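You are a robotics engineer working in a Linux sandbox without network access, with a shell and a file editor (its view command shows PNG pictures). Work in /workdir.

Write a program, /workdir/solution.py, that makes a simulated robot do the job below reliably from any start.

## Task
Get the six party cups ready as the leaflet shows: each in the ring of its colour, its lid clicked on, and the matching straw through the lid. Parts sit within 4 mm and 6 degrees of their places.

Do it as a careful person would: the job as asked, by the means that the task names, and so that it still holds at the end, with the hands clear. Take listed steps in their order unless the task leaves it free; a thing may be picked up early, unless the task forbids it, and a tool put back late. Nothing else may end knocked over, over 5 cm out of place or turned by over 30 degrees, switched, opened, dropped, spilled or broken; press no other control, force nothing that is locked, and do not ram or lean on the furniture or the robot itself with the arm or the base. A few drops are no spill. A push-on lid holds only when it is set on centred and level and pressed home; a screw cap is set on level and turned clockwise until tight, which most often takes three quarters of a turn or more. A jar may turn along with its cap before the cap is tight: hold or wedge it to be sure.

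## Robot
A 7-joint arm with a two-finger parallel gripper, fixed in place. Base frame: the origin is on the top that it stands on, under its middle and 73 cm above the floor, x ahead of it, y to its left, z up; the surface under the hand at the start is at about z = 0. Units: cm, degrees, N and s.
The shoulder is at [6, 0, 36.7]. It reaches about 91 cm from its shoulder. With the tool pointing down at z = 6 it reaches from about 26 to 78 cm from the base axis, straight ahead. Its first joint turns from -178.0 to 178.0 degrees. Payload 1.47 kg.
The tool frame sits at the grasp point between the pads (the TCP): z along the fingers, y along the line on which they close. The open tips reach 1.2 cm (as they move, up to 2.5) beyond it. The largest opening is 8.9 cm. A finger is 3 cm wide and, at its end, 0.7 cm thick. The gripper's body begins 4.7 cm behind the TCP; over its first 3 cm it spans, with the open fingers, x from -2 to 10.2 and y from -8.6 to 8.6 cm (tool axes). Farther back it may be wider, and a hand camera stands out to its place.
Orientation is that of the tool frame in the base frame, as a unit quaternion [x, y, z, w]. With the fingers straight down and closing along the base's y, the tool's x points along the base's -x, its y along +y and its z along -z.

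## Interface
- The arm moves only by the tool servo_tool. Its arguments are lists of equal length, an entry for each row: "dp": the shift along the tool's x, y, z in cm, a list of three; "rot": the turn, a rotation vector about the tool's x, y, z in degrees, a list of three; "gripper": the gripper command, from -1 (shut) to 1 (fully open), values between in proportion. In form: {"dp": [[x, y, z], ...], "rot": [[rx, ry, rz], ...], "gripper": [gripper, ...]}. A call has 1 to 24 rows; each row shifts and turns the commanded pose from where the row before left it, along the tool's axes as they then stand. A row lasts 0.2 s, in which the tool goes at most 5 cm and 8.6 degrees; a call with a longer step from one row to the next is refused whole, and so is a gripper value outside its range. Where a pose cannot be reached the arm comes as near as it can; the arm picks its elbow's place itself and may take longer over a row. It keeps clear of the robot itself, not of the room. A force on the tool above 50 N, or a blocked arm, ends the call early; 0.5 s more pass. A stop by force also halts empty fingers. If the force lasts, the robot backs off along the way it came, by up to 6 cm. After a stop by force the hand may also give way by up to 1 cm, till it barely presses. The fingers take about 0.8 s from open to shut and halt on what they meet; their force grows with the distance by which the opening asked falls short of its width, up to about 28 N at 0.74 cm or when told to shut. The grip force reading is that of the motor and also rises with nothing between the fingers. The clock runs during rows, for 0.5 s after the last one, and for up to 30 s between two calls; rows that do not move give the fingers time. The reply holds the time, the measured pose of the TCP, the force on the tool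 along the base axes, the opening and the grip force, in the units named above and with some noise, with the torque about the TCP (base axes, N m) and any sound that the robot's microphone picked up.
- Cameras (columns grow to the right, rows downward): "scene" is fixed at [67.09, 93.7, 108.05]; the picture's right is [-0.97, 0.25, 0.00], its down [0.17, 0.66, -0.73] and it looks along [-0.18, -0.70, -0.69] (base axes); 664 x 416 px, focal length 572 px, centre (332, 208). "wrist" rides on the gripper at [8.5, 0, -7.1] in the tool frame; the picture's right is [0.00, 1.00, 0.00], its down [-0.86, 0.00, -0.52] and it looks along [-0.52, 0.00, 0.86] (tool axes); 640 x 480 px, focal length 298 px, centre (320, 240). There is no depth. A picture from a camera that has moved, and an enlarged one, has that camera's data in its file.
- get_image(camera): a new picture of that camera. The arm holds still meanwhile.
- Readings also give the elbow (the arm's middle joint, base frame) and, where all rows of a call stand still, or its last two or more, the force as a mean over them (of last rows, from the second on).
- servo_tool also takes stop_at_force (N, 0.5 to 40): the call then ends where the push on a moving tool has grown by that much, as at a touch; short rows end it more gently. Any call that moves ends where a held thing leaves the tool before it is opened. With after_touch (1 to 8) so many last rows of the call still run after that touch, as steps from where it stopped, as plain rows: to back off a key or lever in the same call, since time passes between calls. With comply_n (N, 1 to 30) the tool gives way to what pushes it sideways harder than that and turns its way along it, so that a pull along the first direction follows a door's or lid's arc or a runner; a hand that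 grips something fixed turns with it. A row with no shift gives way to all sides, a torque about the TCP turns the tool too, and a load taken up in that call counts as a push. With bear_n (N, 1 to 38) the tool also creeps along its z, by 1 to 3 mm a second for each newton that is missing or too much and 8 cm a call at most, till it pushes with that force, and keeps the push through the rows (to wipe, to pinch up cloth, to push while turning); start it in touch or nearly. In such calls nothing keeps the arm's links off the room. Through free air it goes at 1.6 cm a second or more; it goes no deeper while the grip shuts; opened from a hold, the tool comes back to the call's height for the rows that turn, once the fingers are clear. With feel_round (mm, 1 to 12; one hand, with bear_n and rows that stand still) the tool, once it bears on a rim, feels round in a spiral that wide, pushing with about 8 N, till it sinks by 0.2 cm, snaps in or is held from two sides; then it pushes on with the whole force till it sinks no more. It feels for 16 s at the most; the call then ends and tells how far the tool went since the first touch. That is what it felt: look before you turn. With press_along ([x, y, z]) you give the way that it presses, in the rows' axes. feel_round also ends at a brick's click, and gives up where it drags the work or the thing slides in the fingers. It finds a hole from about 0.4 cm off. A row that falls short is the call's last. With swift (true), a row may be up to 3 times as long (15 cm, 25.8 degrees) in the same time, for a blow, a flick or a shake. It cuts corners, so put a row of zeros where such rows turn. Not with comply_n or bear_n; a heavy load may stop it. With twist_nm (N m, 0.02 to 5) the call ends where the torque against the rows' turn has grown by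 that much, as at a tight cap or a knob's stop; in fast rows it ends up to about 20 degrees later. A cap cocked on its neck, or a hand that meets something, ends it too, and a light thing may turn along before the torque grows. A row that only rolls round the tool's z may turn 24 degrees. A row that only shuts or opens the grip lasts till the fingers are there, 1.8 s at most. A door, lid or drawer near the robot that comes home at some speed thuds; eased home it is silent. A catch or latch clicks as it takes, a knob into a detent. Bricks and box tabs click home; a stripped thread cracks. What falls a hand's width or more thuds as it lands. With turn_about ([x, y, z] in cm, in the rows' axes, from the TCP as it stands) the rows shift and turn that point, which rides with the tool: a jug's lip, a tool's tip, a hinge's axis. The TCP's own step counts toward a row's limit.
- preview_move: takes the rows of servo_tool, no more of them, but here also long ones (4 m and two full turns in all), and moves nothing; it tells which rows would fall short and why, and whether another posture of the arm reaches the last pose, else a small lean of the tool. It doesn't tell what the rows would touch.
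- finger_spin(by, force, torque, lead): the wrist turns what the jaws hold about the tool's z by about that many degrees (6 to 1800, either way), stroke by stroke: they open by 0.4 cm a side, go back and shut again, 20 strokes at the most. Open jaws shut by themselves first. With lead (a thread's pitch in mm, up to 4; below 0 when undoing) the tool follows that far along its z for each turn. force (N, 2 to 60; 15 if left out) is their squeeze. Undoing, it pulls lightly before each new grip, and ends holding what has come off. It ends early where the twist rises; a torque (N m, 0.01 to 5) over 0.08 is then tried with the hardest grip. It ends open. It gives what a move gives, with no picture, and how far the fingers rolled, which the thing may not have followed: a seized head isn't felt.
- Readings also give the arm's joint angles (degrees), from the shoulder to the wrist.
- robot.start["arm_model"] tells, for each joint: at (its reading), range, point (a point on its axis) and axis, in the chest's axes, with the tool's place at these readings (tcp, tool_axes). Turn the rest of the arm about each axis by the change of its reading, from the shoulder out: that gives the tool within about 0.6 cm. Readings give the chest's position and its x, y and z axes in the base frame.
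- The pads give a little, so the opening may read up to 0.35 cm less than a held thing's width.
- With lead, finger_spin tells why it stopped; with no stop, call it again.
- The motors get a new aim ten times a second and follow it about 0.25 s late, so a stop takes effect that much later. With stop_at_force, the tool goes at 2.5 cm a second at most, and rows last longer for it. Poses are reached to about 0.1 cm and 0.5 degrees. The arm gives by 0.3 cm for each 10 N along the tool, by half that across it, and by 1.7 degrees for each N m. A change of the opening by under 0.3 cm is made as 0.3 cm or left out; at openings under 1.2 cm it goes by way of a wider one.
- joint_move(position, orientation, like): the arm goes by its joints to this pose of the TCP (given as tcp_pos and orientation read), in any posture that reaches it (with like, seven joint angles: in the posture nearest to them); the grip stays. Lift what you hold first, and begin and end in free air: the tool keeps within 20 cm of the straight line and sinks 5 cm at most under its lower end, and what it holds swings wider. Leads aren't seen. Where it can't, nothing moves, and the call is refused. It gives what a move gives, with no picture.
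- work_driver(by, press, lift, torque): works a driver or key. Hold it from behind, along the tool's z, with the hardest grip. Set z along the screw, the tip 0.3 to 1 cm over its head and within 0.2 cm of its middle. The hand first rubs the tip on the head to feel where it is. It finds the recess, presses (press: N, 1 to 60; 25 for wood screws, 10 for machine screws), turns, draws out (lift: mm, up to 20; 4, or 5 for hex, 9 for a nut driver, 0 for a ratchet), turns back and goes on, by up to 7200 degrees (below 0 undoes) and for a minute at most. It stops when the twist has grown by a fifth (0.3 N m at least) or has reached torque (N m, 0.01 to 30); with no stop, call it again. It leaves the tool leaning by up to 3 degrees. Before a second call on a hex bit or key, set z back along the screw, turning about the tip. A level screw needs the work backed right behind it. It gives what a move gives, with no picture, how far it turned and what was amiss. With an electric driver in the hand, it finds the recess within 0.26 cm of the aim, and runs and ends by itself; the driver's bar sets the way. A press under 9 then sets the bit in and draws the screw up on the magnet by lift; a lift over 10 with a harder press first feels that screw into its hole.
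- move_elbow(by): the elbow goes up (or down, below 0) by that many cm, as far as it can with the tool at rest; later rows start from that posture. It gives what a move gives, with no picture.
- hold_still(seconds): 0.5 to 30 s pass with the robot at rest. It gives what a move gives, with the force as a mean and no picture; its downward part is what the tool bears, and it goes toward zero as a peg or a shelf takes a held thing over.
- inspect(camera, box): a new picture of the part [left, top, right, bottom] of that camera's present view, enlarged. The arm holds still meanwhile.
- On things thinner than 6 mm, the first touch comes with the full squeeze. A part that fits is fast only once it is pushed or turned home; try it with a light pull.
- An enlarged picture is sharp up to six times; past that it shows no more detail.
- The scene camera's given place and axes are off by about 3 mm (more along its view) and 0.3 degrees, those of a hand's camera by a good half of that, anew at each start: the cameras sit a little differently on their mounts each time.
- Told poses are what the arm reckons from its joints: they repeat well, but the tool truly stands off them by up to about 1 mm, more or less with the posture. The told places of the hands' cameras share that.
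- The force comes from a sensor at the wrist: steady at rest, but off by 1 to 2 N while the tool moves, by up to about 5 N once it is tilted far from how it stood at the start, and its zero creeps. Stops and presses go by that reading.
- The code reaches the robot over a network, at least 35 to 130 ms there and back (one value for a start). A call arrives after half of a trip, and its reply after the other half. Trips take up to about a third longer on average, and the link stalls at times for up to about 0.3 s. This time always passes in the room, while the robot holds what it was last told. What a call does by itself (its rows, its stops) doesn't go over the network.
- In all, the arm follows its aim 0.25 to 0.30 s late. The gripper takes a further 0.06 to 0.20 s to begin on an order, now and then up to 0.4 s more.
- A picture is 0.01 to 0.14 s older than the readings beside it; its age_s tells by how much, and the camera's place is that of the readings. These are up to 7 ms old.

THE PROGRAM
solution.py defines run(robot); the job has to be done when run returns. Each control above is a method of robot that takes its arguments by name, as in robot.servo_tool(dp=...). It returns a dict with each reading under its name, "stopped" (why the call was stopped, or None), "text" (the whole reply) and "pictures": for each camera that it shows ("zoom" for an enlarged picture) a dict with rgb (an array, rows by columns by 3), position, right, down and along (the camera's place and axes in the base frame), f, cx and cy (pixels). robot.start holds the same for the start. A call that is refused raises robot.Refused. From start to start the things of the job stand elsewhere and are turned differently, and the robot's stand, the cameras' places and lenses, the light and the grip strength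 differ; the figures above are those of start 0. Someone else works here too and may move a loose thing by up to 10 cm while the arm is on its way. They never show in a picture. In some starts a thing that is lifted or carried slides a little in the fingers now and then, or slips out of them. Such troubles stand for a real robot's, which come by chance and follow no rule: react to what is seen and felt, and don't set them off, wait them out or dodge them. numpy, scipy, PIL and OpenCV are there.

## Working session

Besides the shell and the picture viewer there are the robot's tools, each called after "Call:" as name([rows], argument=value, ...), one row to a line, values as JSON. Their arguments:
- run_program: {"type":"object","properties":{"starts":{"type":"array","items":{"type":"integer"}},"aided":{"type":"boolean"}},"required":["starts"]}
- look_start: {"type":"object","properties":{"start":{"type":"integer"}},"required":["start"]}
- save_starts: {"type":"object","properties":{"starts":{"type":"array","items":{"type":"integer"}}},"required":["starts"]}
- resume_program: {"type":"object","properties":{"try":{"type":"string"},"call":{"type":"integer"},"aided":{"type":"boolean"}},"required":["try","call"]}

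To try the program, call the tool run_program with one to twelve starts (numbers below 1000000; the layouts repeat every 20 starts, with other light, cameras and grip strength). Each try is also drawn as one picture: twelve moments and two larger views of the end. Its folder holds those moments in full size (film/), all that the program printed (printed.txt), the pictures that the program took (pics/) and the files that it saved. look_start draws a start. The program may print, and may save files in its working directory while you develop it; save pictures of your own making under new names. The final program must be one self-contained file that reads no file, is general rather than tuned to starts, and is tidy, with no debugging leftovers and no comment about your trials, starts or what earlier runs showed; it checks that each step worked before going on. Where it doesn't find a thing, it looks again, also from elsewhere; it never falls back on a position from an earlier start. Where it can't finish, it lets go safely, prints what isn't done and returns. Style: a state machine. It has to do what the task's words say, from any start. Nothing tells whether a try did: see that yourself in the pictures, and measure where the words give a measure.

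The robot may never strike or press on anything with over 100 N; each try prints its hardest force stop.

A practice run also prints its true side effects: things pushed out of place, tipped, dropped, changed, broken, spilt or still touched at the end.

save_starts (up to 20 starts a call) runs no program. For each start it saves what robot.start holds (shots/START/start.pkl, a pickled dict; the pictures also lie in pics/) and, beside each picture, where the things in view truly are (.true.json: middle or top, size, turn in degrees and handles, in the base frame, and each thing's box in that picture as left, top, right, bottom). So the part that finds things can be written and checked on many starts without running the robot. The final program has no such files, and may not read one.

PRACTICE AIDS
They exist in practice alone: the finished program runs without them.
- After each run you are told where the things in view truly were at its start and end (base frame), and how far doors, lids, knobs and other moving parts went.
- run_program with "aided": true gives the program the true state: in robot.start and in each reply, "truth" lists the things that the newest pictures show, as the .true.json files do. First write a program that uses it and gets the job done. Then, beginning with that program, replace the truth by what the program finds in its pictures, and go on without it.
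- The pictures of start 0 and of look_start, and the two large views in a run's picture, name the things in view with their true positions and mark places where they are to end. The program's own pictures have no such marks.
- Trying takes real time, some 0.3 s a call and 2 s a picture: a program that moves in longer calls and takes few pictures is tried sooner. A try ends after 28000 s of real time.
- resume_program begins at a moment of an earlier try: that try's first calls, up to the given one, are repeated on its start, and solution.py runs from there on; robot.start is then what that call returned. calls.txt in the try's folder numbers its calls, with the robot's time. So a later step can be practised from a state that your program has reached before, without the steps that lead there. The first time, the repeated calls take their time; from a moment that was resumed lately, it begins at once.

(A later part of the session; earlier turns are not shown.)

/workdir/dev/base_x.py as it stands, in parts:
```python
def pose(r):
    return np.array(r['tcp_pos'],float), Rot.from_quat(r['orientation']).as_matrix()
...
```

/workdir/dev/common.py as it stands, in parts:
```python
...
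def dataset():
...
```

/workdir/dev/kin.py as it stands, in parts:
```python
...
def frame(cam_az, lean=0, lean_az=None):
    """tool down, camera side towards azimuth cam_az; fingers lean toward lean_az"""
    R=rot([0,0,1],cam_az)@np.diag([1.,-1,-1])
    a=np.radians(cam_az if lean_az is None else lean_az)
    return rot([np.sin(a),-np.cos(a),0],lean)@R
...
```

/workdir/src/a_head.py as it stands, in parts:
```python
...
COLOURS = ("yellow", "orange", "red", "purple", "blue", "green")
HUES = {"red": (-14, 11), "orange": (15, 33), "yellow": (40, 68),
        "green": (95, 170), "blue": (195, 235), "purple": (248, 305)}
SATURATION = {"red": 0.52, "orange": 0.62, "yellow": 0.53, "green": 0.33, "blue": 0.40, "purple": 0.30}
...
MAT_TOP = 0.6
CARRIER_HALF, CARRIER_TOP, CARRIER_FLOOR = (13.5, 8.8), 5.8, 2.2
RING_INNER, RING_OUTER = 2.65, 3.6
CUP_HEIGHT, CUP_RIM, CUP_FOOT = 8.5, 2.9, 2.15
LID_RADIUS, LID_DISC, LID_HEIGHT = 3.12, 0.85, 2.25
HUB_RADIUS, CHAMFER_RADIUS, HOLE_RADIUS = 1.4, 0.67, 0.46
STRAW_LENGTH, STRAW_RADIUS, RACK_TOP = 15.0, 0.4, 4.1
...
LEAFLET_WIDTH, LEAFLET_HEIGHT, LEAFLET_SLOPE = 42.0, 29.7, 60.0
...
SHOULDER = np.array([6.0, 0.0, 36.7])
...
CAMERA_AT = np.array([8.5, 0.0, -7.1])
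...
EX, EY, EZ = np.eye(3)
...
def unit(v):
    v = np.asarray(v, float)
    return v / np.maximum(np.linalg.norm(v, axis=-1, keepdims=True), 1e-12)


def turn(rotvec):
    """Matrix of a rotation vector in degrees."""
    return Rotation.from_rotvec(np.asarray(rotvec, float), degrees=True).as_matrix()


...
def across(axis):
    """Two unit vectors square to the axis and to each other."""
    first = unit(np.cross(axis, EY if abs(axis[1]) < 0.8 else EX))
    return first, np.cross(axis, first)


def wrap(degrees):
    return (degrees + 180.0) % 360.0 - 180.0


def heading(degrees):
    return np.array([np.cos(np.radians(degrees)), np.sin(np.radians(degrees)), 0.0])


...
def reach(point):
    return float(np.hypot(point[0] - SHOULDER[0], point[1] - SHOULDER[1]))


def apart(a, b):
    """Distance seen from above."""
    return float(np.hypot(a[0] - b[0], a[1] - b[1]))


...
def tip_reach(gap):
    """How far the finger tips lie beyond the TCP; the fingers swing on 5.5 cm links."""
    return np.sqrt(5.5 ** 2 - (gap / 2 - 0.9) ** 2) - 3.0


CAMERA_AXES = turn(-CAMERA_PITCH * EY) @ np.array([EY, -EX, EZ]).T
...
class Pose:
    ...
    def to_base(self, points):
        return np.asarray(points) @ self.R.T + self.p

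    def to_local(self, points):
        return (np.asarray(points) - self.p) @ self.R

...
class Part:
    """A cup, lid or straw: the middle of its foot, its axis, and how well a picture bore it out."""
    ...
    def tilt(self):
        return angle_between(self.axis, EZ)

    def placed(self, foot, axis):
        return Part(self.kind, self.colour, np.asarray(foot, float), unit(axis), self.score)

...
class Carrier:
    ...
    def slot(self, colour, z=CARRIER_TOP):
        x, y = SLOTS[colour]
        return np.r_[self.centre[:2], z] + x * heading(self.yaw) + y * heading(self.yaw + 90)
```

View /workdir/view/a.png

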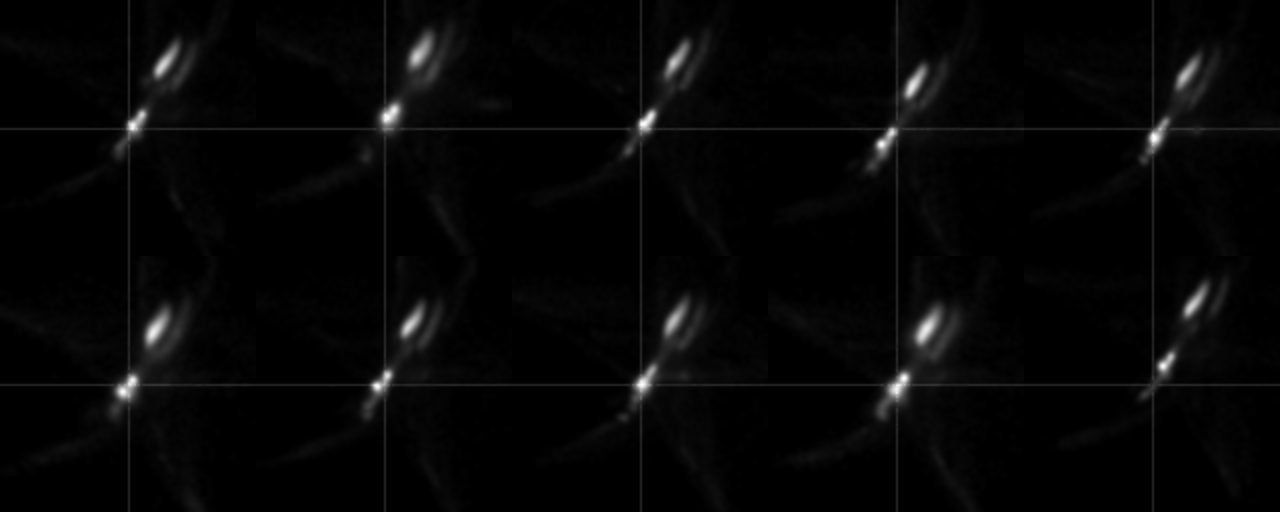

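```bash
cd /workdir/src && sed -i 's/^CAMERA_AT = .*/CAMERA_AT = np.array([8.467, 0.03, -7.075])/; s/^CAMERA_PITCH = .*/CAMERA_PITCH = 31.14/' a_head.py && cat > b_view.py <<'EOF'


# ---------------------------------------------------------------- pictures

def ramp(x, low, high):
    return np.clip((x - low) / (high - low), 0, 1)


def sample(image, uv, outside=0.0):
    """Bilinear values of an image at picture coordinates of any shape."""
    flat = np.nan_to_num(uv.reshape(-1, 2) - 0.5).clip(-1e4, 1e4).astype(np.float32)
    count = len(flat)
    grid = np.zeros((max(-(-count // 1024), 1) * 1024, 2), np.float32)
    grid[:count] = flat
    values = cv2.remap(image, grid.reshape(-1, 1024, 2), None, cv2.INTER_LINEAR,
                       borderMode=cv2.BORDER_CONSTANT, borderValue=outside)
    return values.reshape(-1, *image.shape[2:])[:count].reshape(uv.shape[:-1] + image.shape[2:])


def box_corners(xs, ys, zs):
    return np.array([[x, y, z] for x in xs for y in ys for z in zs], float)


def hand_hulls(gap):
    """Convex pieces of the hand that the wrist camera can see, in the tool frame."""
    tip, half = tip_reach(gap), gap / 2
    pieces = [box_corners((-2, 2.1), (-5.2, 5.2), (-6.5, -4.6))]
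    for side in (1, -1):
        pad = box_corners((-1.55, 1.55), (side * half, side * (half + 0.8)), (tip - 4.0, tip))
        joint = box_corners((-1.6, 1.6), (side * half, side * (half + 2.1)), (tip - 5.4, tip - 3.7))
        links = box_corners((-1.6, 1.6), (side * min(half, 1.3), side * (half + 4.0)), (-6.5, tip - 6.0))
        pieces += [np.vstack([pad, joint[joint[:, 2] > tip - 4] * [0.6, 1, 1]]), np.vstack([joint, links])]
    return pieces


class Camera:
    """What is learnt about the wrist camera: its colour cast and how it sits on its mount."""

    def __init__(self):
        self.gains = np.ones(3, np.float32)
        self.mount = np.zeros(6)

    def balance(self, pictures):
        """Find the greys, as the cluster of colours nearest to neutral, and make them neutral."""
        pixels = np.vstack([p["rgb"][::4, ::4].reshape(-1, 3) for p in pictures]).astype(float)
        pixels = pixels[(pixels.min(1) > 45) & (pixels.max(1) < 250)]
        tint = np.log(pixels[:, [0, 2]] / pixels[:, [1]])
        grey = np.zeros(2)
        for radius in (0.26, 0.22, 0.18, 0.14, 0.12, 0.12):
            near = np.linalg.norm(tint - grey, axis=1) < radius
            if near.any():
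                grey = tint[near].mean(0)
        self.gains = np.exp([-grey[0], 0.0, -grey[1]]).astype(np.float32)


class View:
    """A wrist picture with its camera's pose, the tool's pose and a mask of what the hand hides."""

    def __init__(self, picture, gap, camera):
        self.picture = picture
        self.f, self.centre = picture["f"], np.array([picture["cx"], picture["cy"]])
        told = np.column_stack([picture[k] for k in ("right", "down", "along")])
        self.told = Pose(np.asarray(picture["position"], float), Rotation.from_matrix(told).as_matrix())
        axes = self.told.R @ CAMERA_AXES.T
        self.tool = Pose(self.told.p - axes @ CAMERA_AT, axes)
        self.remount(camera.mount)
        self.rgb = picture["rgb"].astype(np.float32) * camera.gains / 255
        self.tone = np.sqrt(cv2.GaussianBlur(self.rgb, (0, 0), 0.7))
        self.hsv = cv2.cvtColor(cv2.GaussianBlur(self.rgb, (0, 0), 0.8), cv2.COLOR_RGB2HSV)
        self.maps = {}
        hand = self.outline([self.tool.to_base(hull) for hull in hand_hulls(gap)])
        margin = 2 * int(self.f / 100) + 1
        self.free = 1 - cv2.dilate(hand, np.ones((margin, margin), np.uint8)).astype(np.float32)

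    def remount(self, mount):
        self.eye = Pose(self.told.to_base(mount[:3]), self.told.R @ turn(mount[3:]))

    def project(self, points):
        local = self.eye.to_local(points)
        return self.centre + self.f * local[..., :2] / np.maximum(local[..., 2:], 0.5)

    def ray(self, uv):
        return self.eye.R @ np.r_[(np.asarray(uv) - self.centre) / self.f, 1.0]

    def on_level(self, uv, z):
        """The point at height z that shows at these picture coordinates."""
        ray = self.ray(uv)
        return self.eye.p + ray * (z - self.eye.p[2]) / min(ray[2], -1e-3)

    def scale(self, point):
        """Pixels per cm at a point."""
        return self.f / max(self.eye.to_local(point)[2], 0.5)

    def sees(self, points):
        return sample(self.free, self.project(points)) > 0.99

    def outline(self, hulls):
        """A mask of the convex hulls of some sets of points."""
        mask = np.zeros(self.rgb.shape[:2], np.uint8)
        for hull in hulls:
            uv = np.int32((self.project(hull).clip(-4000, 4000) - 0.5) * 8)
            cv2.fillConvexPoly(mask, cv2.convexHull(uv), 1, shift=3)
        return mask

    def shade(self, name):
        """How surely each pixel has one of the set's colours, or is "grey", from 0 to 1."""
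        if name not in self.maps:
            hue, saturation, value = cv2.split(self.hsv)
            if name == "grey":
                shade = 1 - ramp(saturation, 0.22, 0.34)
            else:
                low, high = HUES[name]
                off = np.abs(wrap(hue - (low + high) / 2)) - (high - low) / 2
                shade = (1 - ramp(off, -2, 3)) * ramp(saturation, SATURATION[name] - 0.06, SATURATION[name] + 0.06)
            self.maps[name] = (shade * ramp(value, 0.03, 0.06)).astype(np.float32)
        return self.maps[name]


def level_grid(centre, half, step, z):
    """Points of a level square; rows run along y and columns along x."""
    ticks = np.arange(-half, half + step / 2, step)
    x, y = np.meshgrid(centre[0] + ticks, centre[1] + ticks)
    return np.stack([x, y, np.full_like(x, z)], -1)


def annulus(inner, outer, step):
    ticks = np.arange(-round(outer / step), round(outer / step) + 1) * step
    radius = np.hypot(*np.meshgrid(ticks, ticks))
    kernel = ((radius >= inner) & (radius <= outer)).astype(np.float32)
    return kernel / kernel.sum()


def convolve(image, kernel):
    return cv2.filter2D(image, -1, kernel, borderType=cv2.BORDER_CONSTANT)


# ---------------------------------------------------------------- fitting shapes to edges

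@dataclass
class Edge:
    """Points on one edge of a shape, with the direction in which each leads off the shape."""
    points: np.ndarray
    along: np.ndarray
    off: np.ndarray
    shown: np.ndarray
    inside: str = None
    outside_differs: bool = False
    contrast: float = 0.06


def circle(centre, axis, radius, count):
    """Points of a circle with their tangents and outward directions."""
    first, second = across(axis)
    angles = np.arange(count)[:, None] * 2 * np.pi / count
    radial = np.cos(angles) * first + np.sin(angles) * second
    return centre + radius * radial, np.cross(axis, radial), radial


def find_edge(view, edge, span):
    """Search across an edge for the step in the picture: its place, the way across and a weight."""
    uv = view.project(edge.points)
    along = unit(view.project(edge.points + 0.02 * edge.along) - uv)
    normal = along[:, ::-1] * [1, -1]
    normal *= np.where(np.sum(normal * (view.project(edge.points + 0.02 * edge.off) - uv), 1) < 0, -1, 1)[:, None]
    offsets = np.arange(-span - 3, span + 3.1, 0.5)
    probes = uv[:, None] + offsets[:, None] * normal[:, None]
    tone = sum(sample(view.tone, probes + side * along[:, None]) for side in (-1, 0, 1)) / 3
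    step = np.linalg.norm(tone[:, 8:-4] - tone[:, 4:-8], axis=2)
    gate = np.ones_like(step)
    if edge.inside:
        shade = sample(view.shade(edge.inside), probes)
        gate *= np.maximum(shade[:, 2:-10], shade[:, :-12])
        if edge.outside_differs:
            gate *= 1 - 0.85 * np.minimum(shade[:, 10:-2], shade[:, 12:])
    offsets = offsets[6:-6]
    rows = np.arange(len(uv))
    peaks = (step[:, 1:-1] >= step[:, :-2]) & (step[:, 1:-1] > step[:, 2:])
    merit = peaks * (np.sqrt(step) * gate * (1 - 0.5 * (offsets / span) ** 2))[:, 1:-1]
    best = merit.argmax(1) + 1
    left, middle, right = (step[rows, best + k] for k in (-1, 0, 1))
    offset = offsets[best] + 0.25 * (right - left) / np.maximum(2 * middle - left - right, 1e-6)
    usable = edge.shown & (sample(view.free, probes[:, [4, -5]]).min(1) > 0.99)
    weight = usable * peaks[rows, best - 1] * gate[rows, best] * ramp(middle / edge.contrast, 0.25, 1.0)
    return uv + offset.clip(-span, span)[:, None] * normal, normal, weight, usable


def fit_edges(views, shape, start, spread, spans, pixel=0.5):
    """Fit shape(x, view), a list of edges, to pictures, with a prior of this spread round start.

    Returns x and the share of the visible edge points that the pictures bear out.
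    """
    start, spread = np.asarray(start, float), np.asarray(spread, float)
    x = start.copy()

    def misses(at, found):
        gaps = []
        for view, (targets, normals) in zip(views, found):
            points = np.vstack([edge.points for edge in shape(at, view)])
            gaps.append(np.sum((view.project(points) - targets) * normals, 1))
        return np.concatenate(gaps)

    for span in spans:
        hits = [[np.concatenate(column) for column in zip(*(find_edge(view, e, span) for e in shape(x, view)))]
                for view in views]
        found = [hit[:2] for hit in hits]
        weight, usable = (np.concatenate([hit[k] for hit in hits]) for k in (2, 3))
        miss = misses(x, found)
        slopes = np.column_stack([(misses(x + 1e-3 * e, found) - miss) / 1e-3 for e in np.eye(len(x))])
        change = np.zeros(len(x))
        for width in np.geomspace(span / 2, max(span / 6, pixel), 5):
            w = weight / (1 + ((miss + slopes @ change) / width) ** 2) ** 2 / max(span / 3, 2 * pixel) ** 2
            normal = slopes.T @ (w[:, None] * slopes) + np.diag(spread ** -2.0)
            change = -np.linalg.solve(normal, slopes.T @ (w * miss) + (x - start) / spread ** 2)
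        x = x + change
    borne = weight * (np.abs(miss + slopes @ change) < 2.5 * pixel)
    return x, float(borne.sum() / max(usable.sum(), 0.25 * len(usable), 1))


def hidden_by(view, points, parts):
    """Which points lie behind one of these cups or lids, as the camera sees them."""
    hidden = np.zeros(len(points), bool)
    lines = points - view.eye.p
    for part in parts:
        low, high = {"cup": (CUP_FOOT, CUP_RIM), "lid": (LID_RADIUS, LID_RADIUS),
                     "straw": (STRAW_RADIUS, STRAW_RADIUS)}[part.kind]
        length = LID_DISC if part.kind == "lid" else part.length
        for share in np.linspace(0, 1, {"cup": 9, "lid": 2, "straw": 30}[part.kind]):
            centre = part.at(share * length) - view.eye.p
            facing = lines @ part.axis
            way = (centre @ part.axis) / np.where(np.abs(facing) < 1e-6, 1e-6, facing)
            off = np.linalg.norm(way[:, None] * lines - centre, axis=1)
            hidden |= (way > 0) & (way < 0.995) & (off < low + share * (high - low) + 0.15)
    return hidden


# ---------------------------------------------------------------- the carrier

def ring_edges(carrier, view, parts):
    edges = []
    for colour in COLOURS:
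        centre = carrier.slot(colour)
        filled = any(part.kind == "cup" and apart(part.foot, centre) < 1 for part in parts)
        for radius, sense in ((RING_OUTER, 1), (RING_INNER, -1))[:1 if filled else 2]:
            points, along, radial = circle(centre, EZ, radius, 36)
            edges.append(Edge(points, along, sense * radial, ~hidden_by(view, points, parts), colour, True, 0.08))
    return edges


def fit_carrier(views, guess, parts=(), spans=(6, 3, 2)):
    """Refine the carrier's pose; parts may hide it, and those that stand in it move with it."""
    def at(x):
        return Carrier(x[:2], x[2])

    def shape(x, view):
        return ring_edges(at(x), view, parts)

    x, score = fit_edges(views, shape, np.r_[guess.centre[:2], guess.yaw], (2, 2, 10), spans)
    return Carrier(x[:2], x[2], score)


def search_carrier(views, centre, half, step=0.5):
    """The pose at which the pattern of coloured rings shows best in the pictures."""
    grid = level_grid(centre, half, step, CARRIER_TOP)
    band, beyond = annulus(RING_INNER + 0.1, RING_OUTER - 0.1, step), annulus(RING_OUTER + 0.3, RING_OUTER + 1.1, step)
    uvs = [view.project(grid) for view in views]
    frees = [sample(view.free, uv) * ramp(view.eye.p[2] / np.linalg.norm(grid - view.eye.p, axis=2), 0.45, 0.7)
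             for view, uv in zip(views, uvs)]
    seen = sum(frees)
    rings = {}
    for colour in COLOURS:
        shade = sum(sample(view.shade(colour), uv) * free for view, uv, free in zip(views, uvs, frees))
        shade = (shade / np.maximum(seen, 0.5)).astype(np.float32)
        rings[colour] = np.sqrt(np.maximum(convolve(shade, band) - convolve(shade, beyond), 0))
    best = Carrier(np.asarray(centre[:2], float), 0.0)
    for yaw in range(-180, 180, 3):
        total = 0
        for colour in COLOURS:
            shift = Carrier(np.zeros(2), yaw).slot(colour)[:2] / step
            total = total + cv2.warpAffine(rings[colour], np.float32([[1, 0, -shift[0]], [0, 1, -shift[1]]]), grid.shape[:2])
        peak = np.unravel_index(total.argmax(), total.shape)
        if total[peak] / 6 > best.score:
            best = Carrier(grid[peak][:2], float(yaw), float(total[peak] / 6))
    return best


def calibrate(views, carrier, camera):
    """Find the camera's mount from pictures of the rings taken from several sides."""
    def shape(x, view):
        view.remount(x[3:])
        return ring_edges(Carrier(x[:2], x[2]), view, ())

    start = np.r_[carrier.centre[:2], carrier.yaw, np.zeros(6)]
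    x, score = fit_edges(views, shape, start, (2, 2, 10) + (0.2,) * 3 + (0.25,) * 3, (8, 6, 4, 2, 2))
    for view in views:
        view.remount(x[3:])
    if score > 0.6:
        camera.mount = x[3:]
    return Carrier(x[:2], x[2], score)
EOF
cd ../dev && cat > load.py <<'EOF'
from common import *
import glob,time
for f in sorted(glob.glob('/workdir/src/[a-e]_*.py')): exec(compile(open(f).read(),f,'exec'))
np.set_printoptions(precision=2,suppress=True,linewidth=220)
def draw(view,edges,scale=2,im=None,col=(0,255,0)):
    if im is None: im=cv2.resize(np.uint8(np.clip(view.rgb**0.8*255,0,255)),None,fx=scale,fy=scale,interpolation=cv2.INTER_CUBIC)
    for e in edges:
        for uv,s in zip(view.project(e.points),e.shown):
            if s: cv2.circle(im,tuple(np.int32(np.clip(uv*scale-0.5,-5000,5000)*16)),12,col,-1,cv2.LINE_AA,4)
    return im
EOF
cat > t1.py <<'EOF'
from load import *
out={}
for D in dataset():
    cam=Camera(); cam.balance(D['pics'][:6]); t0=time.time()
    V=[View(p,8.88,cam) for p in D['pics']]; t1=time.time()
    car=[t for t in D['truth'] if 'carrier' in t['name']][0]
    c=search_carrier(V[:6],(35,0),50); t2=time.time()
    cv=[v for v,p in zip(V,D['pics']) if p['tag']=='carrier']
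    k=calibrate(cv,c,cam); t3=time.time()
    print(D['name'].ljust(4),cam.gains,'search',c.centre-car['centre'][:2],round(wrap(c.yaw-car['yaw']),1),round(c.score,2),'cal',k.centre-car['centre'][:2],round(wrap(k.yaw-car['yaw']),1),round(k.score,2),cam.mount,'t %.1f %.1f %.1f'%(t1-t0,t2-t1,t3-t2))
    for v in V: v.remount(cam.mount)
    print('     ',*[fit_carrier([v],k).centre-k.centre for v in cv+V[1:2]+V[4:5]])
    out[D['name']]=(cam.gains,cam.mount)
pickle.dump(out,open('cal.pkl','wb'))
im=draw(cv[1],ring_edges(k,cv[1],()),2); im[cv2.resize(cv2.Canny(np.uint8(cv[1].free*255),50,100),None,fx=2,fy=2)>100]=(255,0,255)
Image.fromarray(im).save('../view/a.png')
EOF
python3 t1.py
```

```text
14   [0.94 1.   1.03] search [-0.2  0.1] 0.0 0.83 cal [ 0.02 -0.09] 0.3 0.93 [-0.04  0.05  0.19  0.03  0.08  0.1 ] t 0.2 0.3 0.4
      [ 0. -0.] [-0. -0.] [0.01 0.01] [-0.01 -0.  ] [ 0.02 -0.06] [ 0.01 -0.04]
4    [0.96 1.   1.08] search [0. 0.] 1.0 0.84 cal [0.04 0.03] 0.1 0.92 [-0.02 -0.1   0.28 -0.13 -0.01 -0.  ] t 0.2 0.3 0.4
      [-0.  0.] [ 0. -0.] [-0.  0.] [ 0. -0.] [0.06 0.02] [-0.01  0.06]
113  [0.96 1.   1.04] search [-0.1  0.1] 1.0 0.8 cal [-0.03 -0.03] 0.0 0.91 [ 0.    0.02 -0.29 -0.    0.05  0.02] t 0.1 0.3 0.3
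      [-0.01 -0.01] [0.01 0.  ] [-0.01 -0.  ] [-0.  0.] [0.09 0.15] [0.1  0.04]
137  [1.06 1.   0.92] search [ 0.2 -0.1] 0.0 0.87 cal [0.05 0.01] -0.5 0.78 [ 0.02  0.15  0.17  0.1   0.   -0.03] t 0.1 0.3 0.3
      [ 0.   -0.01] [0. 0.] [0.01 0.01] [-0.03 -0.  ] [0.03 0.06] [-0.    0.01]
158  [0.97 1.   0.95] search [0. 0.] -1.0 0.82 cal [ 0.03 -0.18] 0.0 0.93 [ 0.01 -0.06 -0.12 -0.11 -0.01 -0.01] t 0.1 0.3 0.3
      [-0.  0.] [-0.    0.01] [-0.01 -0.01] [0.01 0.01] [-0.    0.03] [-0.   -0.02]
179  [1.   1.   0.97] search [-0.1 -0.2] -1.0 0.87 cal [-0.07 -0.06] -0.2 0.91 [ 0.09 -0.12  0.07 -0.1   0.08  0.03] t 0.1 0.3 0.3
      [-0.01 -0.02] [ 0.02 -0.  ] [0.01 0.02] [-0.02  0.01] [-0.01 -0.03] [0.06 0.02]
20   [1.   1.   1.01] search [ 0.3 -0.1] -1.0 0.86 cal [ 0.03 -0.01] 0.2 0.93 [-0.06 -0.07 -0.04  0.07  0.   -0.01] t 0.1 0.3 0.3
      [0.01 0.  ] [-0.01  0.01] [ 0.   -0.01] [0. 0.] [0.02 0.  ] [0.04 0.03]
42   [0.97 1.   1.01] search [ 0.3 -0.2] 2.0 0.63 cal [-0.    0.04] 0.3 0.89 [ 0.14 -0.25  0.08  0.42  0.08 -0.01] t 0.1 0.3 0.3
      [-0.    0.01] [-0.   -0.01] [ 0. -0.] [0. 0.] [-0.04 -0.14] [-0.01 -0.17]
65   [0.98 1.   0.99] search [ 0.1 -0.1] 0.0 0.84 cal [-0.02 -0.01] 0.1 0.91 [-0.07  0.09  0.21 -0.03  0.01 -0.01] t 0.1 0.3 0.3
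      [0.01 0.01] [-0.01  0.  ] [-0.01  0.01] [-0.   -0.02] [ 0.03 -0.02] [ 0.02 -0.01]
88   [0.92 1.   1.13] search [0.  0.1] 0.0 0.9 cal [-0.04  0.01] 0.1 0.92 [-0.05 -0.11  0.23  0.06 -0.05 -0.04] t 0.1 0.3 0.4
      [ 0.01 -0.01] [-0.    0.01] [-0.  0.] [-0.01 -0.  ] [-0.07  0.03] [-0.02  0.01]
```

View /workdir/view/a.png

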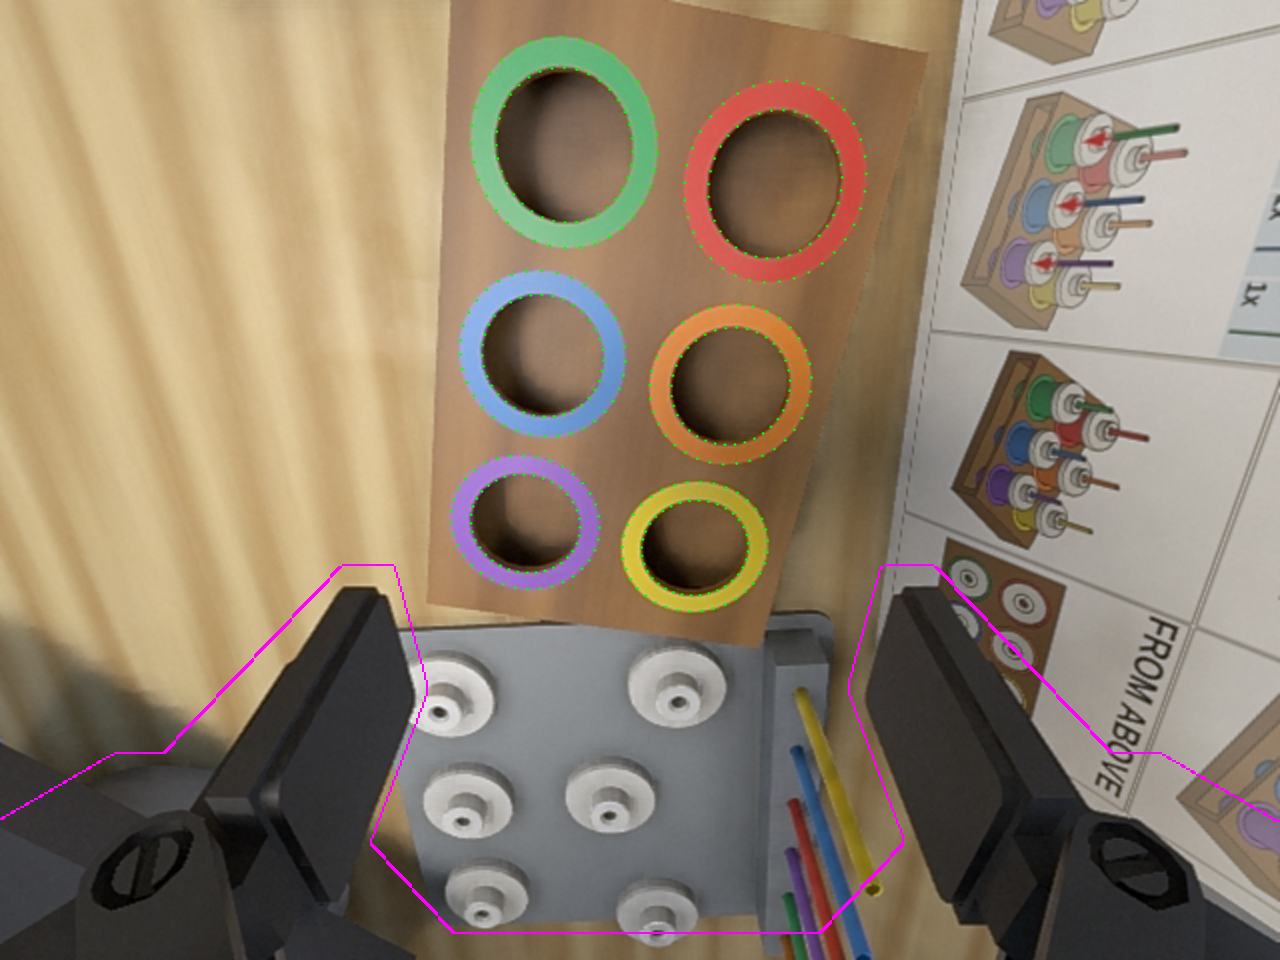

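```bash
cd /workdir/src && cat > c_parts.py <<'EOF'


# ---------------------------------------------------------------- cups, lids and straws

def cone_edges(view, part, low, high, count, colour, contrast):
    """Edges of a cone between two (height, radius) pairs: the two sides, then per end its outline
    and the arc that crosses the cone itself."""
    (h0, r0), (h1, r1) = low, high
    slope = (r1 - r0) / (h1 - h0)
    eye = view.eye.p - part.foot
    eye_height = eye @ part.axis
    toward = eye - eye_height * part.axis
    cosine = (r0 + slope * (eye_height - h0)) / max(np.linalg.norm(toward), 1e-6)
    toward = unit(toward)
    sideways = np.cross(part.axis, toward)
    shares = np.linspace(0.06, 0.94, max(int((h1 - h0) * 2), 3))
    edges = []
    for side in (1, -1):
        c = np.clip(cosine, -1, 1)
        radial = c * toward + side * np.sqrt(1 - c * c) * sideways
        points = part.at(h0 + shares * (h1 - h0)) + np.outer(r0 + shares * (r1 - r0), radial)
        every = np.ones((len(points), 1))
        edges.append(Edge(points, every * (part.axis + slope * radial), every * radial,
                          np.full(len(points), abs(cosine) < 0.97), colour, True, contrast))
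    for (height, radius), end in ((low, -1), (high, 1)):
        points, along, radial = circle(part.at(height), part.axis, radius, count)
        front = radial @ toward > cosine
        faced = end * (eye_height - height) > 0
        off = radial if faced else np.tile(end * part.axis, (count, 1))
        edges.append(Edge(points, along, off, front != faced, colour, True, contrast))
        edges.append(Edge(points, along, radial, front & faced, colour, False, contrast))
    return edges


def part_edges(view, part):
    if part.kind == "cup":
        edges = cone_edges(view, part, (0, CUP_FOOT), (CUP_HEIGHT, CUP_RIM), 48, part.colour, 0.06)
        edges[-1].points = edges[-1].points - CUP_WALL * edges[-1].off
        return edges
    if part.kind == "straw":
        return cone_edges(view, part, (0, STRAW_RADIUS), (STRAW_LENGTH, STRAW_RADIUS), 16, part.colour, 0.06)
    disc = cone_edges(view, part, (0, LID_RADIUS), (LID_DISC, LID_RADIUS), 48, None, 0.03)
    hub = cone_edges(view, part, (LID_DISC, HUB_RADIUS), (LID_HEIGHT, HUB_RADIUS), 24, None, 0.02)
    if (view.eye.p - part.top) @ part.axis < 0:
        return disc
    edges = disc + hub
    for depth, radius in ((0.0, CHAMFER_RADIUS), (CHAMFER_RADIUS - HOLE_RADIUS, HOLE_RADIUS)):
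        points, along, radial = circle(part.at(LID_HEIGHT - depth), part.axis, radius, 16)
        edges.append(Edge(points, along, radial, unit(view.eye.p - points) @ part.axis
                          > unit(view.eye.p - points) @ radial[0] * 0 + (0.75 if depth else 0), None, False, 0.03))
    return edges


def fit_part(views, guess, spread, tilt, spans, pivot=None, frame=np.eye(3), others=(), floor=None):
    """Refine a part's pose.

    Its point at the height pivot may shift by about spread along the frame's axes, and its axis may
    swing by about tilt. Other parts may hide it, and so does all that lies under the height floor.
    """
    pivot = guess.length / 2 if pivot is None else pivot
    swings = np.array(across(guess.axis))

    def at(x):
        axis = unit(guess.axis + np.radians(x[3:]) @ swings)
        return guess.placed(guess.at(pivot) + frame @ x[:3] - pivot * axis, axis)

    def shape(x, view):
        return part_edges(view, at(x))

    def visible(x, view):
        edges = shape(x, view)
        for edge in edges:
            if floor is not None:
                edge.shown = edge.shown & (edge.points[:, 2] > floor)
            if others:
                edge.shown = edge.shown & ~hidden_by(view, edge.points, others)
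        return edges

    x, score = fit_edges(views, shape, np.zeros(5), np.r_[np.broadcast_to(spread, 3), tilt, tilt], spans, visible=visible)
    part = at(x)
    part.score = score
    return part
EOF
python3 - <<'EOF'
import re
s=open('/workdir/src/b_view.py').read()
s=s.replace("def fit_edges(views, shape, start, spread, spans, pixel=0.5):","def fit_edges(views, shape, start, spread, spans, visible=None, pixel=0.5):")
s=s.replace("for e in shape(x, view)))]","for e in (visible or shape)(x, view)))]")
open('/workdir/src/b_view.py','w').write(s)
s=open('/workdir/src/a_head.py').read()
s=s.replace("CUP_HEIGHT, CUP_RIM, CUP_FOOT = 8.5, 2.9, 2.15","CUP_HEIGHT, CUP_RIM, CUP_FOOT, CUP_WALL = 8.5, 2.9, 2.15, 0.12")
open('/workdir/src/a_head.py','w').write(s)
EOF
cd ../dev && cat >> load.py <<'EOF'
def views_of(D):
    cam=Camera(); cam.gains,cam.mount=pickle.load(open('/workdir/dev/cal.pkl','rb'))[D['name']]
    return [View(p,8.88,cam) for p in D['pics']]
def crop(view,part,size=320,half=None,edges=None,text=''):
    c=view.project(part.middle); half=half or view.scale(part.middle)*max(part.length*0.55,4.2); k=size/2/half
    M=np.float32([[k,0,size/2-k*(c[0]-.5)-.5],[0,k,size/2-k*(c[1]-.5)-.5]])
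    im=cv2.warpAffine(np.uint8(np.clip(view.rgb,0,1)**0.75*255),M,(size,size),flags=cv2.INTER_CUBIC)
    for e in (part_edges(view,part) if edges is None else edges):
        for uv,s in zip(view.project(e.points),e.shown):
            if s: cv2.circle(im,tuple(np.int32(np.clip((uv-c)*k+size/2-0.5,-5000,5000)*16)),11,(0,255,255),-1,cv2.LINE_AA,4)
    cv2.putText(im,text,(3,12),0,0.4,(255,255,0),1)
    return im
def sheet(ims,cols,name='a'):
    while len(ims)%cols: ims.append(ims[0]*0)
    Image.fromarray(np.vstack([np.hstack(ims[i:i+cols]) for i in range(0,len(ims),cols)])).save(f'/workdir/view/{name}.png')
def colour_at(V,c):
    return max(COLOURS,key=lambda k:sum(float(sample(v.shade(k),v.project(np.array([c])))[0]) for v in V))
EOF
cat > t2.py <<'EOF'
from load import *
import load
DS=dataset(); ims=[]; res=[]
for D in DS[:10:2]:
    V=views_of(D)
    for t in D['truth']:
        c=np.array(t['centre'])
        if t['name']=='party cup' and t['tilt']==0:
            g=Part('cup',colour_at(V,c),c-4.25*EZ,EZ)
            vs=[v for v in V if v.sees(g.at(np.array([0,8.5]))).all() and v.scale(c)>7]
            if len(vs)<2: continue
            def shape(x,v):
                p=g.placed(g.foot+np.r_[x[:2],0],EZ); e=cone_edges(v,p,(0,x[2]),(8.5,x[3]),48,g.colour,0.06); e[-1].points=e[-1].points-x[4]*e[-1].off; return e
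            x,s=fit_edges(vs,shape,[0,0,2.15,2.9,0.12],[1,1,.5,.5,.3],(6,4,2,2)); res.append(x)
            if len(ims)<4: ims.append(crop(vs[-1],g,edges=shape(x,vs[-1])))
print(np.median(res,0),np.std(res,0),len(res)); res=[]
for D in DS:
    V=views_of(D)
    for t in D['truth']:
        c=np.array(t['centre'])
        if t['name']=='cup lid':
            g=Part('lid',None,np.r_[c[:2],0.6],EZ)
            vs=[v for v in V if v.sees(g.at(np.array([0,2]))).all() and v.scale(c)>8]
            if len(vs)<2: continue
            def shape(x,v):
                p=g.placed(g.foot+np.r_[x[:2],0],EZ)
                e=cone_edges(v,p,(0,x[2]),(x[3],x[2]),48,None,.03)+cone_edges(v,p,(x[3],x[4]),(x[5],x[4]),24,None,.02)
                for d,r in ((0,x[6]),(x[8],x[7])):
                    P,a,ra=circle(p.at(x[5]-d),EZ,r,16); e.append(Edge(P,a,ra,np.ones(16,bool),None,False,.03))
                return e
            x,s=fit_edges(vs,shape,[0,0,3.12,.85,1.4,2.25,.67,.46,.2],[1,1]+[.2]*7,(3,2,2,2)); res.append(np.r_[x,s])
            if len(ims)<8 and len(res)%4==0: ims.append(crop(vs[-1],g,edges=shape(x,vs[-1])))
print(np.median(res,0),np.std(res,0),len(res))
sheet(ims,4)
EOF
python3 t2.py
```

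```text
[ 0.08 -0.03  2.23  2.73  0.01] [0.06 0.04 0.05 0.07 0.08] 21
[-0.   -0.03  3.09  0.91  1.35  2.1   0.42  0.4   0.07  0.91] [0.08 0.09 0.01 0.06 0.02 0.07 0.07 0.02 0.05 0.04] 31
```

View /workdir/view/a.png

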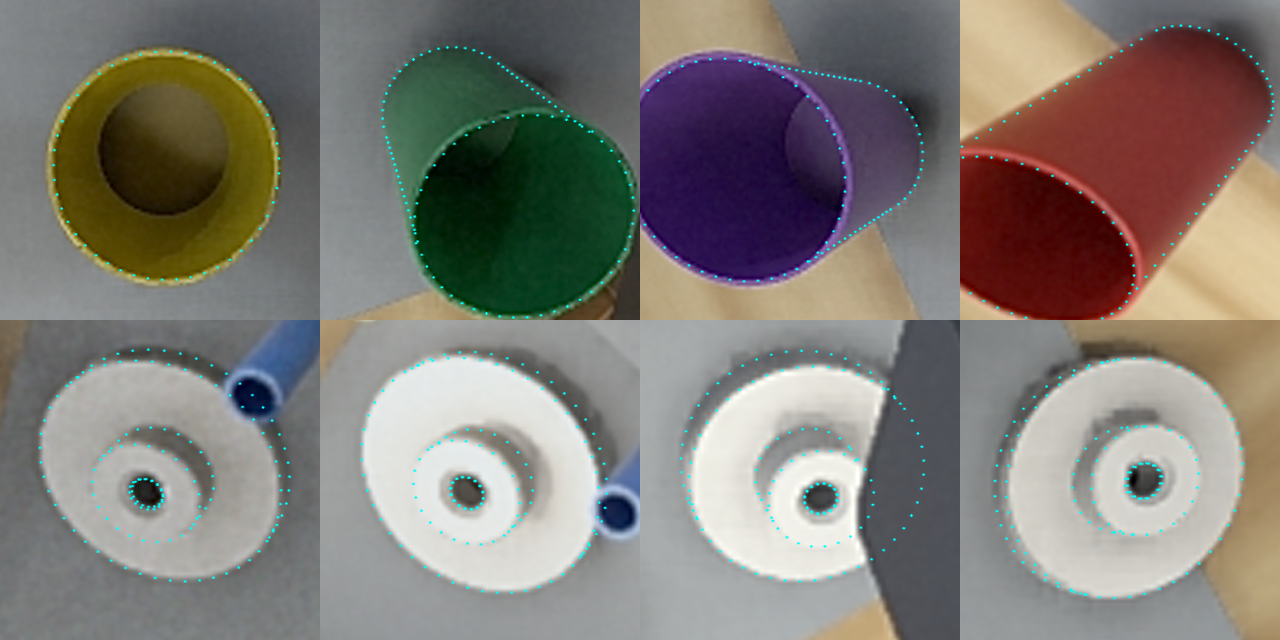

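```bash
cd /workdir/src && python3 - <<'EOF'
s=open('a_head.py').read()
s=s.replace("= 8.5, 2.9, 2.15, 0.12","= 8.5, 2.87, 2.22, 0.14").replace("= 3.12, 0.85, 2.25","= 3.1, 0.9, 2.25").replace("= 1.4, 0.67, 0.46","= 1.37, 0.67, 0.45")
open('a_head.py','w').write(s)
s=open('c_parts.py').read()
a=s.index("def part_edges"); b=s.index("def fit_part")
s=s[:a]+'''def part_edges(view, part):
    if part.kind == "straw":
        return cone_edges(view, part, (0, STRAW_RADIUS), (STRAW_LENGTH, STRAW_RADIUS), 16, part.colour, 0.06)
    from_above = unit(view.eye.p - part.top) @ part.axis
    if part.kind == "cup":
        edges = cone_edges(view, part, (0, CUP_FOOT), (CUP_HEIGHT, CUP_RIM), 48, part.colour, 0.06)
        points, along, radial = circle(part.top, part.axis, CUP_RIM - CUP_WALL, 48)
        edges[-1] = Edge(points, along, -radial, np.full(48, from_above > 0.1), part.colour, False, 0.06)
        edges[-2].shown &= view.scale(part.top) > 20 or from_above <= 0.1
        return edges
    edges = cone_edges(view, part, (0, LID_RADIUS), (LID_DISC, LID_RADIUS), 48, None, 0.03)
    hub = cone_edges(view, part, (LID_DISC, HUB_RADIUS), (LID_HEIGHT, HUB_RADIUS), 24, None, 0.02)
    for edge in hub:
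        edge.shown &= from_above > 0
    fine = view.scale(part.top) > 20
    for depth, radius, shown in ((0.0, CHAMFER_RADIUS, fine and from_above > 0.2), (0.18, HOLE_RADIUS, from_above > 0.6)):
        points, along, radial = circle(part.at(LID_HEIGHT - depth), part.axis, radius, 20)
        hub.append(Edge(points, along, radial, np.full(20, shown), None, False, 0.03))
    return edges + hub


def part_hull(part):
    low, high, length = {"cup": (CUP_FOOT, CUP_RIM, CUP_HEIGHT), "lid": (LID_RADIUS, LID_RADIUS, LID_DISC),
                         "straw": (STRAW_RADIUS, STRAW_RADIUS, STRAW_LENGTH)}[part.kind]
    return np.vstack([circle(part.foot, part.axis, low, 24)[0], circle(part.at(length), part.axis, high, 24)[0]])


'''+s[b:]+'''

def peaks(response, least, spacing, most):
    """Indices of the highest separate peaks of a map."""
    size = 2 * int(spacing) + 1
    top = (response >= cv2.dilate(response, np.ones((size, size), np.uint8))) & (response > least)
    return sorted(zip(*np.nonzero(top)), key=lambda index: -response[index])[:most]


def disc_kernel(radius):
    size = 2 * max(int(round(radius)), 1) + 1
    return cv2.getStructuringElement(cv2.MORPH_ELLIPSE, (size, size))


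def distinct(parts, spacing):
    """The best of each group of fits that lie at one place."""
    kept = []
    for part in sorted(parts, key=lambda part: -part.score):
        if all(np.linalg.norm(part.middle - other.middle) > spacing for other in kept):
            kept.append(part)
    return kept


def colour_fill(view, part, others=()):
    """The share of a part's visible outline that has its colour."""
    inside = view.outline([part_hull(part)]) * view.free
    for colour in COLOURS:
        if colour != part.colour:
            inside = inside * (1 - view.shade(colour))
    return float((inside * view.shade(part.colour)).sum() / max(inside.sum(), 1))


def detect_cups(view, colour, ignore=None):
    """Cups of a colour that stand on the table."""
    mask = np.uint8(view.shade(colour) * view.free > 0.5)
    if ignore is not None:
        mask &= 1 - ignore
    pixels = view.f / view.eye.p[2]
    mask = cv2.morphologyEx(mask, cv2.MORPH_CLOSE, disc_kernel(0.15 * pixels))
    mask = cv2.morphologyEx(mask, cv2.MORPH_OPEN, disc_kernel(0.35 * pixels))
    cups = []
    for contour in cv2.findContours(mask, cv2.RETR_EXTERNAL, cv2.CHAIN_APPROX_SIMPLE)[0]:
        moments = cv2.moments(cv2.convexHull(contour))
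        if moments["m00"] < 60:
            continue
        centroid = np.array([moments["m10"], moments["m01"]]) / moments["m00"] + 0.5
        middle = view.on_level(centroid, 5.6)
        scale = view.scale(middle)
        if reach(middle) > 105 or not 12 < moments["m00"] / scale ** 2 < 90:
            continue
        guess = Part("cup", colour, np.r_[middle[:2], 0.5], EZ)
        cup = fit_part([view], guess, (1.5, 1.5, 0.15), 8, np.maximum(np.array([1.3, 0.8, 0.4, 0.2, 0]) * scale, 2))
        cup.score *= float(ramp(colour_fill(view, cup), 0.4, 0.75))
        cups.append(cup)
    return cups


def lid_response(view, grid, step):
    """How much the picture looks like a white disc with a dark hole at each point of a level grid."""
    white = np.log(cv2.GaussianBlur(view.rgb.min(2), (0, 0), 0.8) + 0.02)
    uv = view.project(grid)
    free = sample(view.free, uv)
    level = sample(white, uv) * free

    def mean(inner, outer):
        kernel = annulus(inner, outer, step)
        return convolve(level, kernel) / np.maximum(convolve(free, kernel), 0.05)

    disc = mean(2.0, 2.9)
    hole = sample(white, view.project(grid + (LID_HEIGHT - LID_DISC - 0.15) * EZ))
    hole = cv2.erode(hole, np.ones((3, 3), np.uint8))
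    grey = convolve(sample(view.shade("grey"), uv), annulus(0, 2.8, step))
    return (np.clip(disc - mean(3.3, 4.0), 0, 0.6) * np.clip(disc - hole + 0.1, 0, 0.6) * ramp(grey, 0.5, 0.8)
            * (convolve(free, annulus(0, 3.4, step)) > 0.75)).astype(np.float32)


def detect_lids(view, centre, half, foot=MAT_TOP, others=(), most=9):
    """Lids that lie right side up at about this height, in a square round a point."""
    step = 0.3
    grid = level_grid(centre, half + 4, step, foot + LID_DISC)
    lids = []
    for index in peaks(lid_response(view, grid, step), 0.03, 2 / step, most):
        guess = Part("lid", None, np.r_[grid[index][:2], foot], EZ)
        if unit(view.eye.p - guess.foot)[2] > 0.6:
            spans = np.maximum(np.array([0.45, 0.3, 0, 0]) * view.scale(guess.foot), 2)
            lids.append(fit_part([view], guess, (0.6, 0.6, 0.1), 4, spans, others=others))
    return lids


def detect_straws(views, colour, centre, half, foot=MAT_TOP, floor=RACK_TOP, step=0.25):
    """The place where a straw of this colour most likely stands upright, in a square round a point."""
    grid = level_grid(centre, half, step, 0.0)
    top = foot + STRAW_LENGTH
    heights = np.linspace(floor + 0.4, top - 0.2, 10)
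    hits, seen = 0, 0
    for view in views:
        pixels = view.f / max(view.eye.p[2] - top, 10)
        shade = view.shade(colour)
        thin = cv2.dilate(shade - cv2.morphologyEx(shade, cv2.MORPH_OPEN, disc_kernel(0.8 * pixels)), disc_kernel(1))
        for z, weight in [(z, 1.0) for z in heights] + [(top + 1.6, -0.7), (floor - 1.8, -0.7)]:
            uv = view.project(grid + z * EZ)
            free = sample(view.free, uv)
            hits = hits + weight * free * sample(thin, uv)
            seen = seen + max(weight, 0) * free
    response = cv2.GaussianBlur((hits / (seen + 3)).astype(np.float32), (0, 0), 0.7)
    index = np.unravel_index(response.argmax(), response.shape)
    return Part("straw", colour, grid[index] + foot * EZ, EZ, float(response[index]))


def detect_leaflet(views, near, back):
    """The foot of the leaflet, a white sheet that leans away from the robot, and the way it leans."""
    slope = np.radians(LEAFLET_SLOPE)
    frame = [(a, b) for a in np.linspace(-1, 1, 7) for b in (-1, 1)] + [(a, b) for a in (-1, 1) for b in (-0.5, 0, 0.5)]
    grid = level_grid(near, 36, 1.0, 0.0)
    best = (0.0, None, None)
    for yaw in back + np.arange(-12, 13, 3):
        way, up = heading(yaw + 90), np.cos(slope) * heading(yaw) + np.sin(slope) * EZ
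        total, seen = 0, 0
        for view in views:
            if (view.eye.p - near) @ np.cross(way, up) < 0:
                continue
            white = view.maps.setdefault("white", np.log(cv2.GaussianBlur(view.rgb.min(2), (0, 0), 1.0) + 0.02))
            for a, b in frame:
                inner, outer = (view.project(grid + a * (LEAFLET_WIDTH / 2 + d) * way
                                             + (LEAFLET_HEIGHT / 2 + b * (LEAFLET_HEIGHT / 2 + d)) * up) for d in (-0.9, 0.9))
                free = sample(view.free, inner) * sample(view.free, outer)
                total = total + free * np.clip(sample(white, inner) - sample(white, outer), -0.3, 0.3)
                seen = seen + free
        if np.ndim(total):
            response = total / (seen + 20)
            index = np.unravel_index(response.argmax(), response.shape)
            best = max(best, (float(response[index]), grid[index], float(yaw)), key=lambda entry: entry[0])
    return best
'''
open('c_parts.py','w').write(s)
EOF
cd ../dev && cat > t3.py <<'EOF'
from load import *
bad=[]
def near(D,name,p):
    t=min([t for t in D['truth'] if t['name']==name],key=lambda t:apart(t['centre'],p)); return t
for D in dataset():
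    V=views_of(D); t0=time.time(); S=V[:6]
    car=fit_carrier(S,search_carrier(S,(35,0),50))
    line=[]
    for k in COLOURS:
        cs=[]
        for v in S:
            ign=v.outline([box_corners((-13.5,13.5),(-8.8,8.8),(5.8,))@turn(car.yaw*EZ).T+np.r_[car.centre,0]])
            cs+=detect_cups(v,k,ign)
        cs=distinct(cs,3)
        if not cs: line.append(k+' NONE'); continue
        c=cs[0]; t=near(D,'party cup',c.middle)
        line.append('%.1f/%d:%d s%.2f(%.2f)'%(apart(t['centre'],c.middle),c.tilt,t['tilt'],c.score,cs[1].score if len(cs)>1 else 0))
    t1=time.time()
    print(D['name'].ljust(4),'cups',' '.join(line),'t%.1f'%(t1-t0))
    ls=distinct([l for v in S for l in detect_lids(v,(25,-30),45)],3); t2=time.time()
    print('     lids',' '.join('%.1f/%d s%.2f'%(apart(near(D,'cup lid',l.foot)['centre'],l.foot),l.tilt,l.score) for l in ls[:9]),'t%.1f'%(t2-t1))
    cen=np.median([l.foot for l in ls[:6]],0)
    ss=[detect_straws(S,k,cen,35,step=0.35) for k in COLOURS]; t3=time.time()
    print('     straws',' '.join('%.1f s%.2f'%(apart(near(D,'party straw',s.foot)['centre'],s.foot),s.score) for s in ss),'t%.1f'%(t3-t2))
    P=np.array([s.foot for s in ss]); m=P.mean(0); d=np.linalg.svd(P-m)[2][0]; n=np.cross(d,EZ); n*=np.sign(n@(m-SHOULDER)); back=np.degrees(np.arctan2(n[1],n[0]))
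    sc,foot,yaw=detect_leaflet(S,np.r_[car.centre,0]+10*n,back)
    print('     leaflet %.2f'%sc,foot,round(yaw-back),'rel rack',(foot-m)@heading(yaw),(foot-m)@heading(yaw+90),'t%.1f'%(time.time()-t3),[(t['centre'],t['yaw']) for t in D['truth'] if 'leaf' in t['name']])
EOF
python3 t3.py
```

```text
14   cups 0.3/0:0 s0.82(0.00) 0.2/0:0 s0.94(0.00) 0.4/10:12 s0.66(0.09) 0.1/0:0 s0.67(0.00) 0.3/0:0 s0.62(0.00) 0.1/0:0 s0.68(0.00) t1.0
     lids 16.1/5 s1.00 0.2/0 s0.98 0.2/0 s0.97 0.2/0 s0.97 10.1/0 s0.95 10.1/0 s0.91 3.2/1 s0.48 17.5/1 s0.43 13.8/1 s0.41 t2.0
     straws 0.2 s0.65 0.1 s0.67 0.2 s0.68 0.2 s0.82 0.3 s0.70 0.2 s0.82 t1.1Traceback (most recent call last):
  File "/workdir/dev/t3.py", line 27, in <module>
    print('     leaflet %.2f'%sc,foot,round(yaw-back),'rel rack',(foot-m)@heading(yaw),(foot-m)@heading(yaw+90),'t%.1f'%(time.time()-t3),[(t['centre'],t['yaw']) for t in D['truth'] if 'leaf' in t['name']])
                                            ~~~^~~~~
TypeError: unsupported operand type(s) for -: 'NoneType' and 'float'
```

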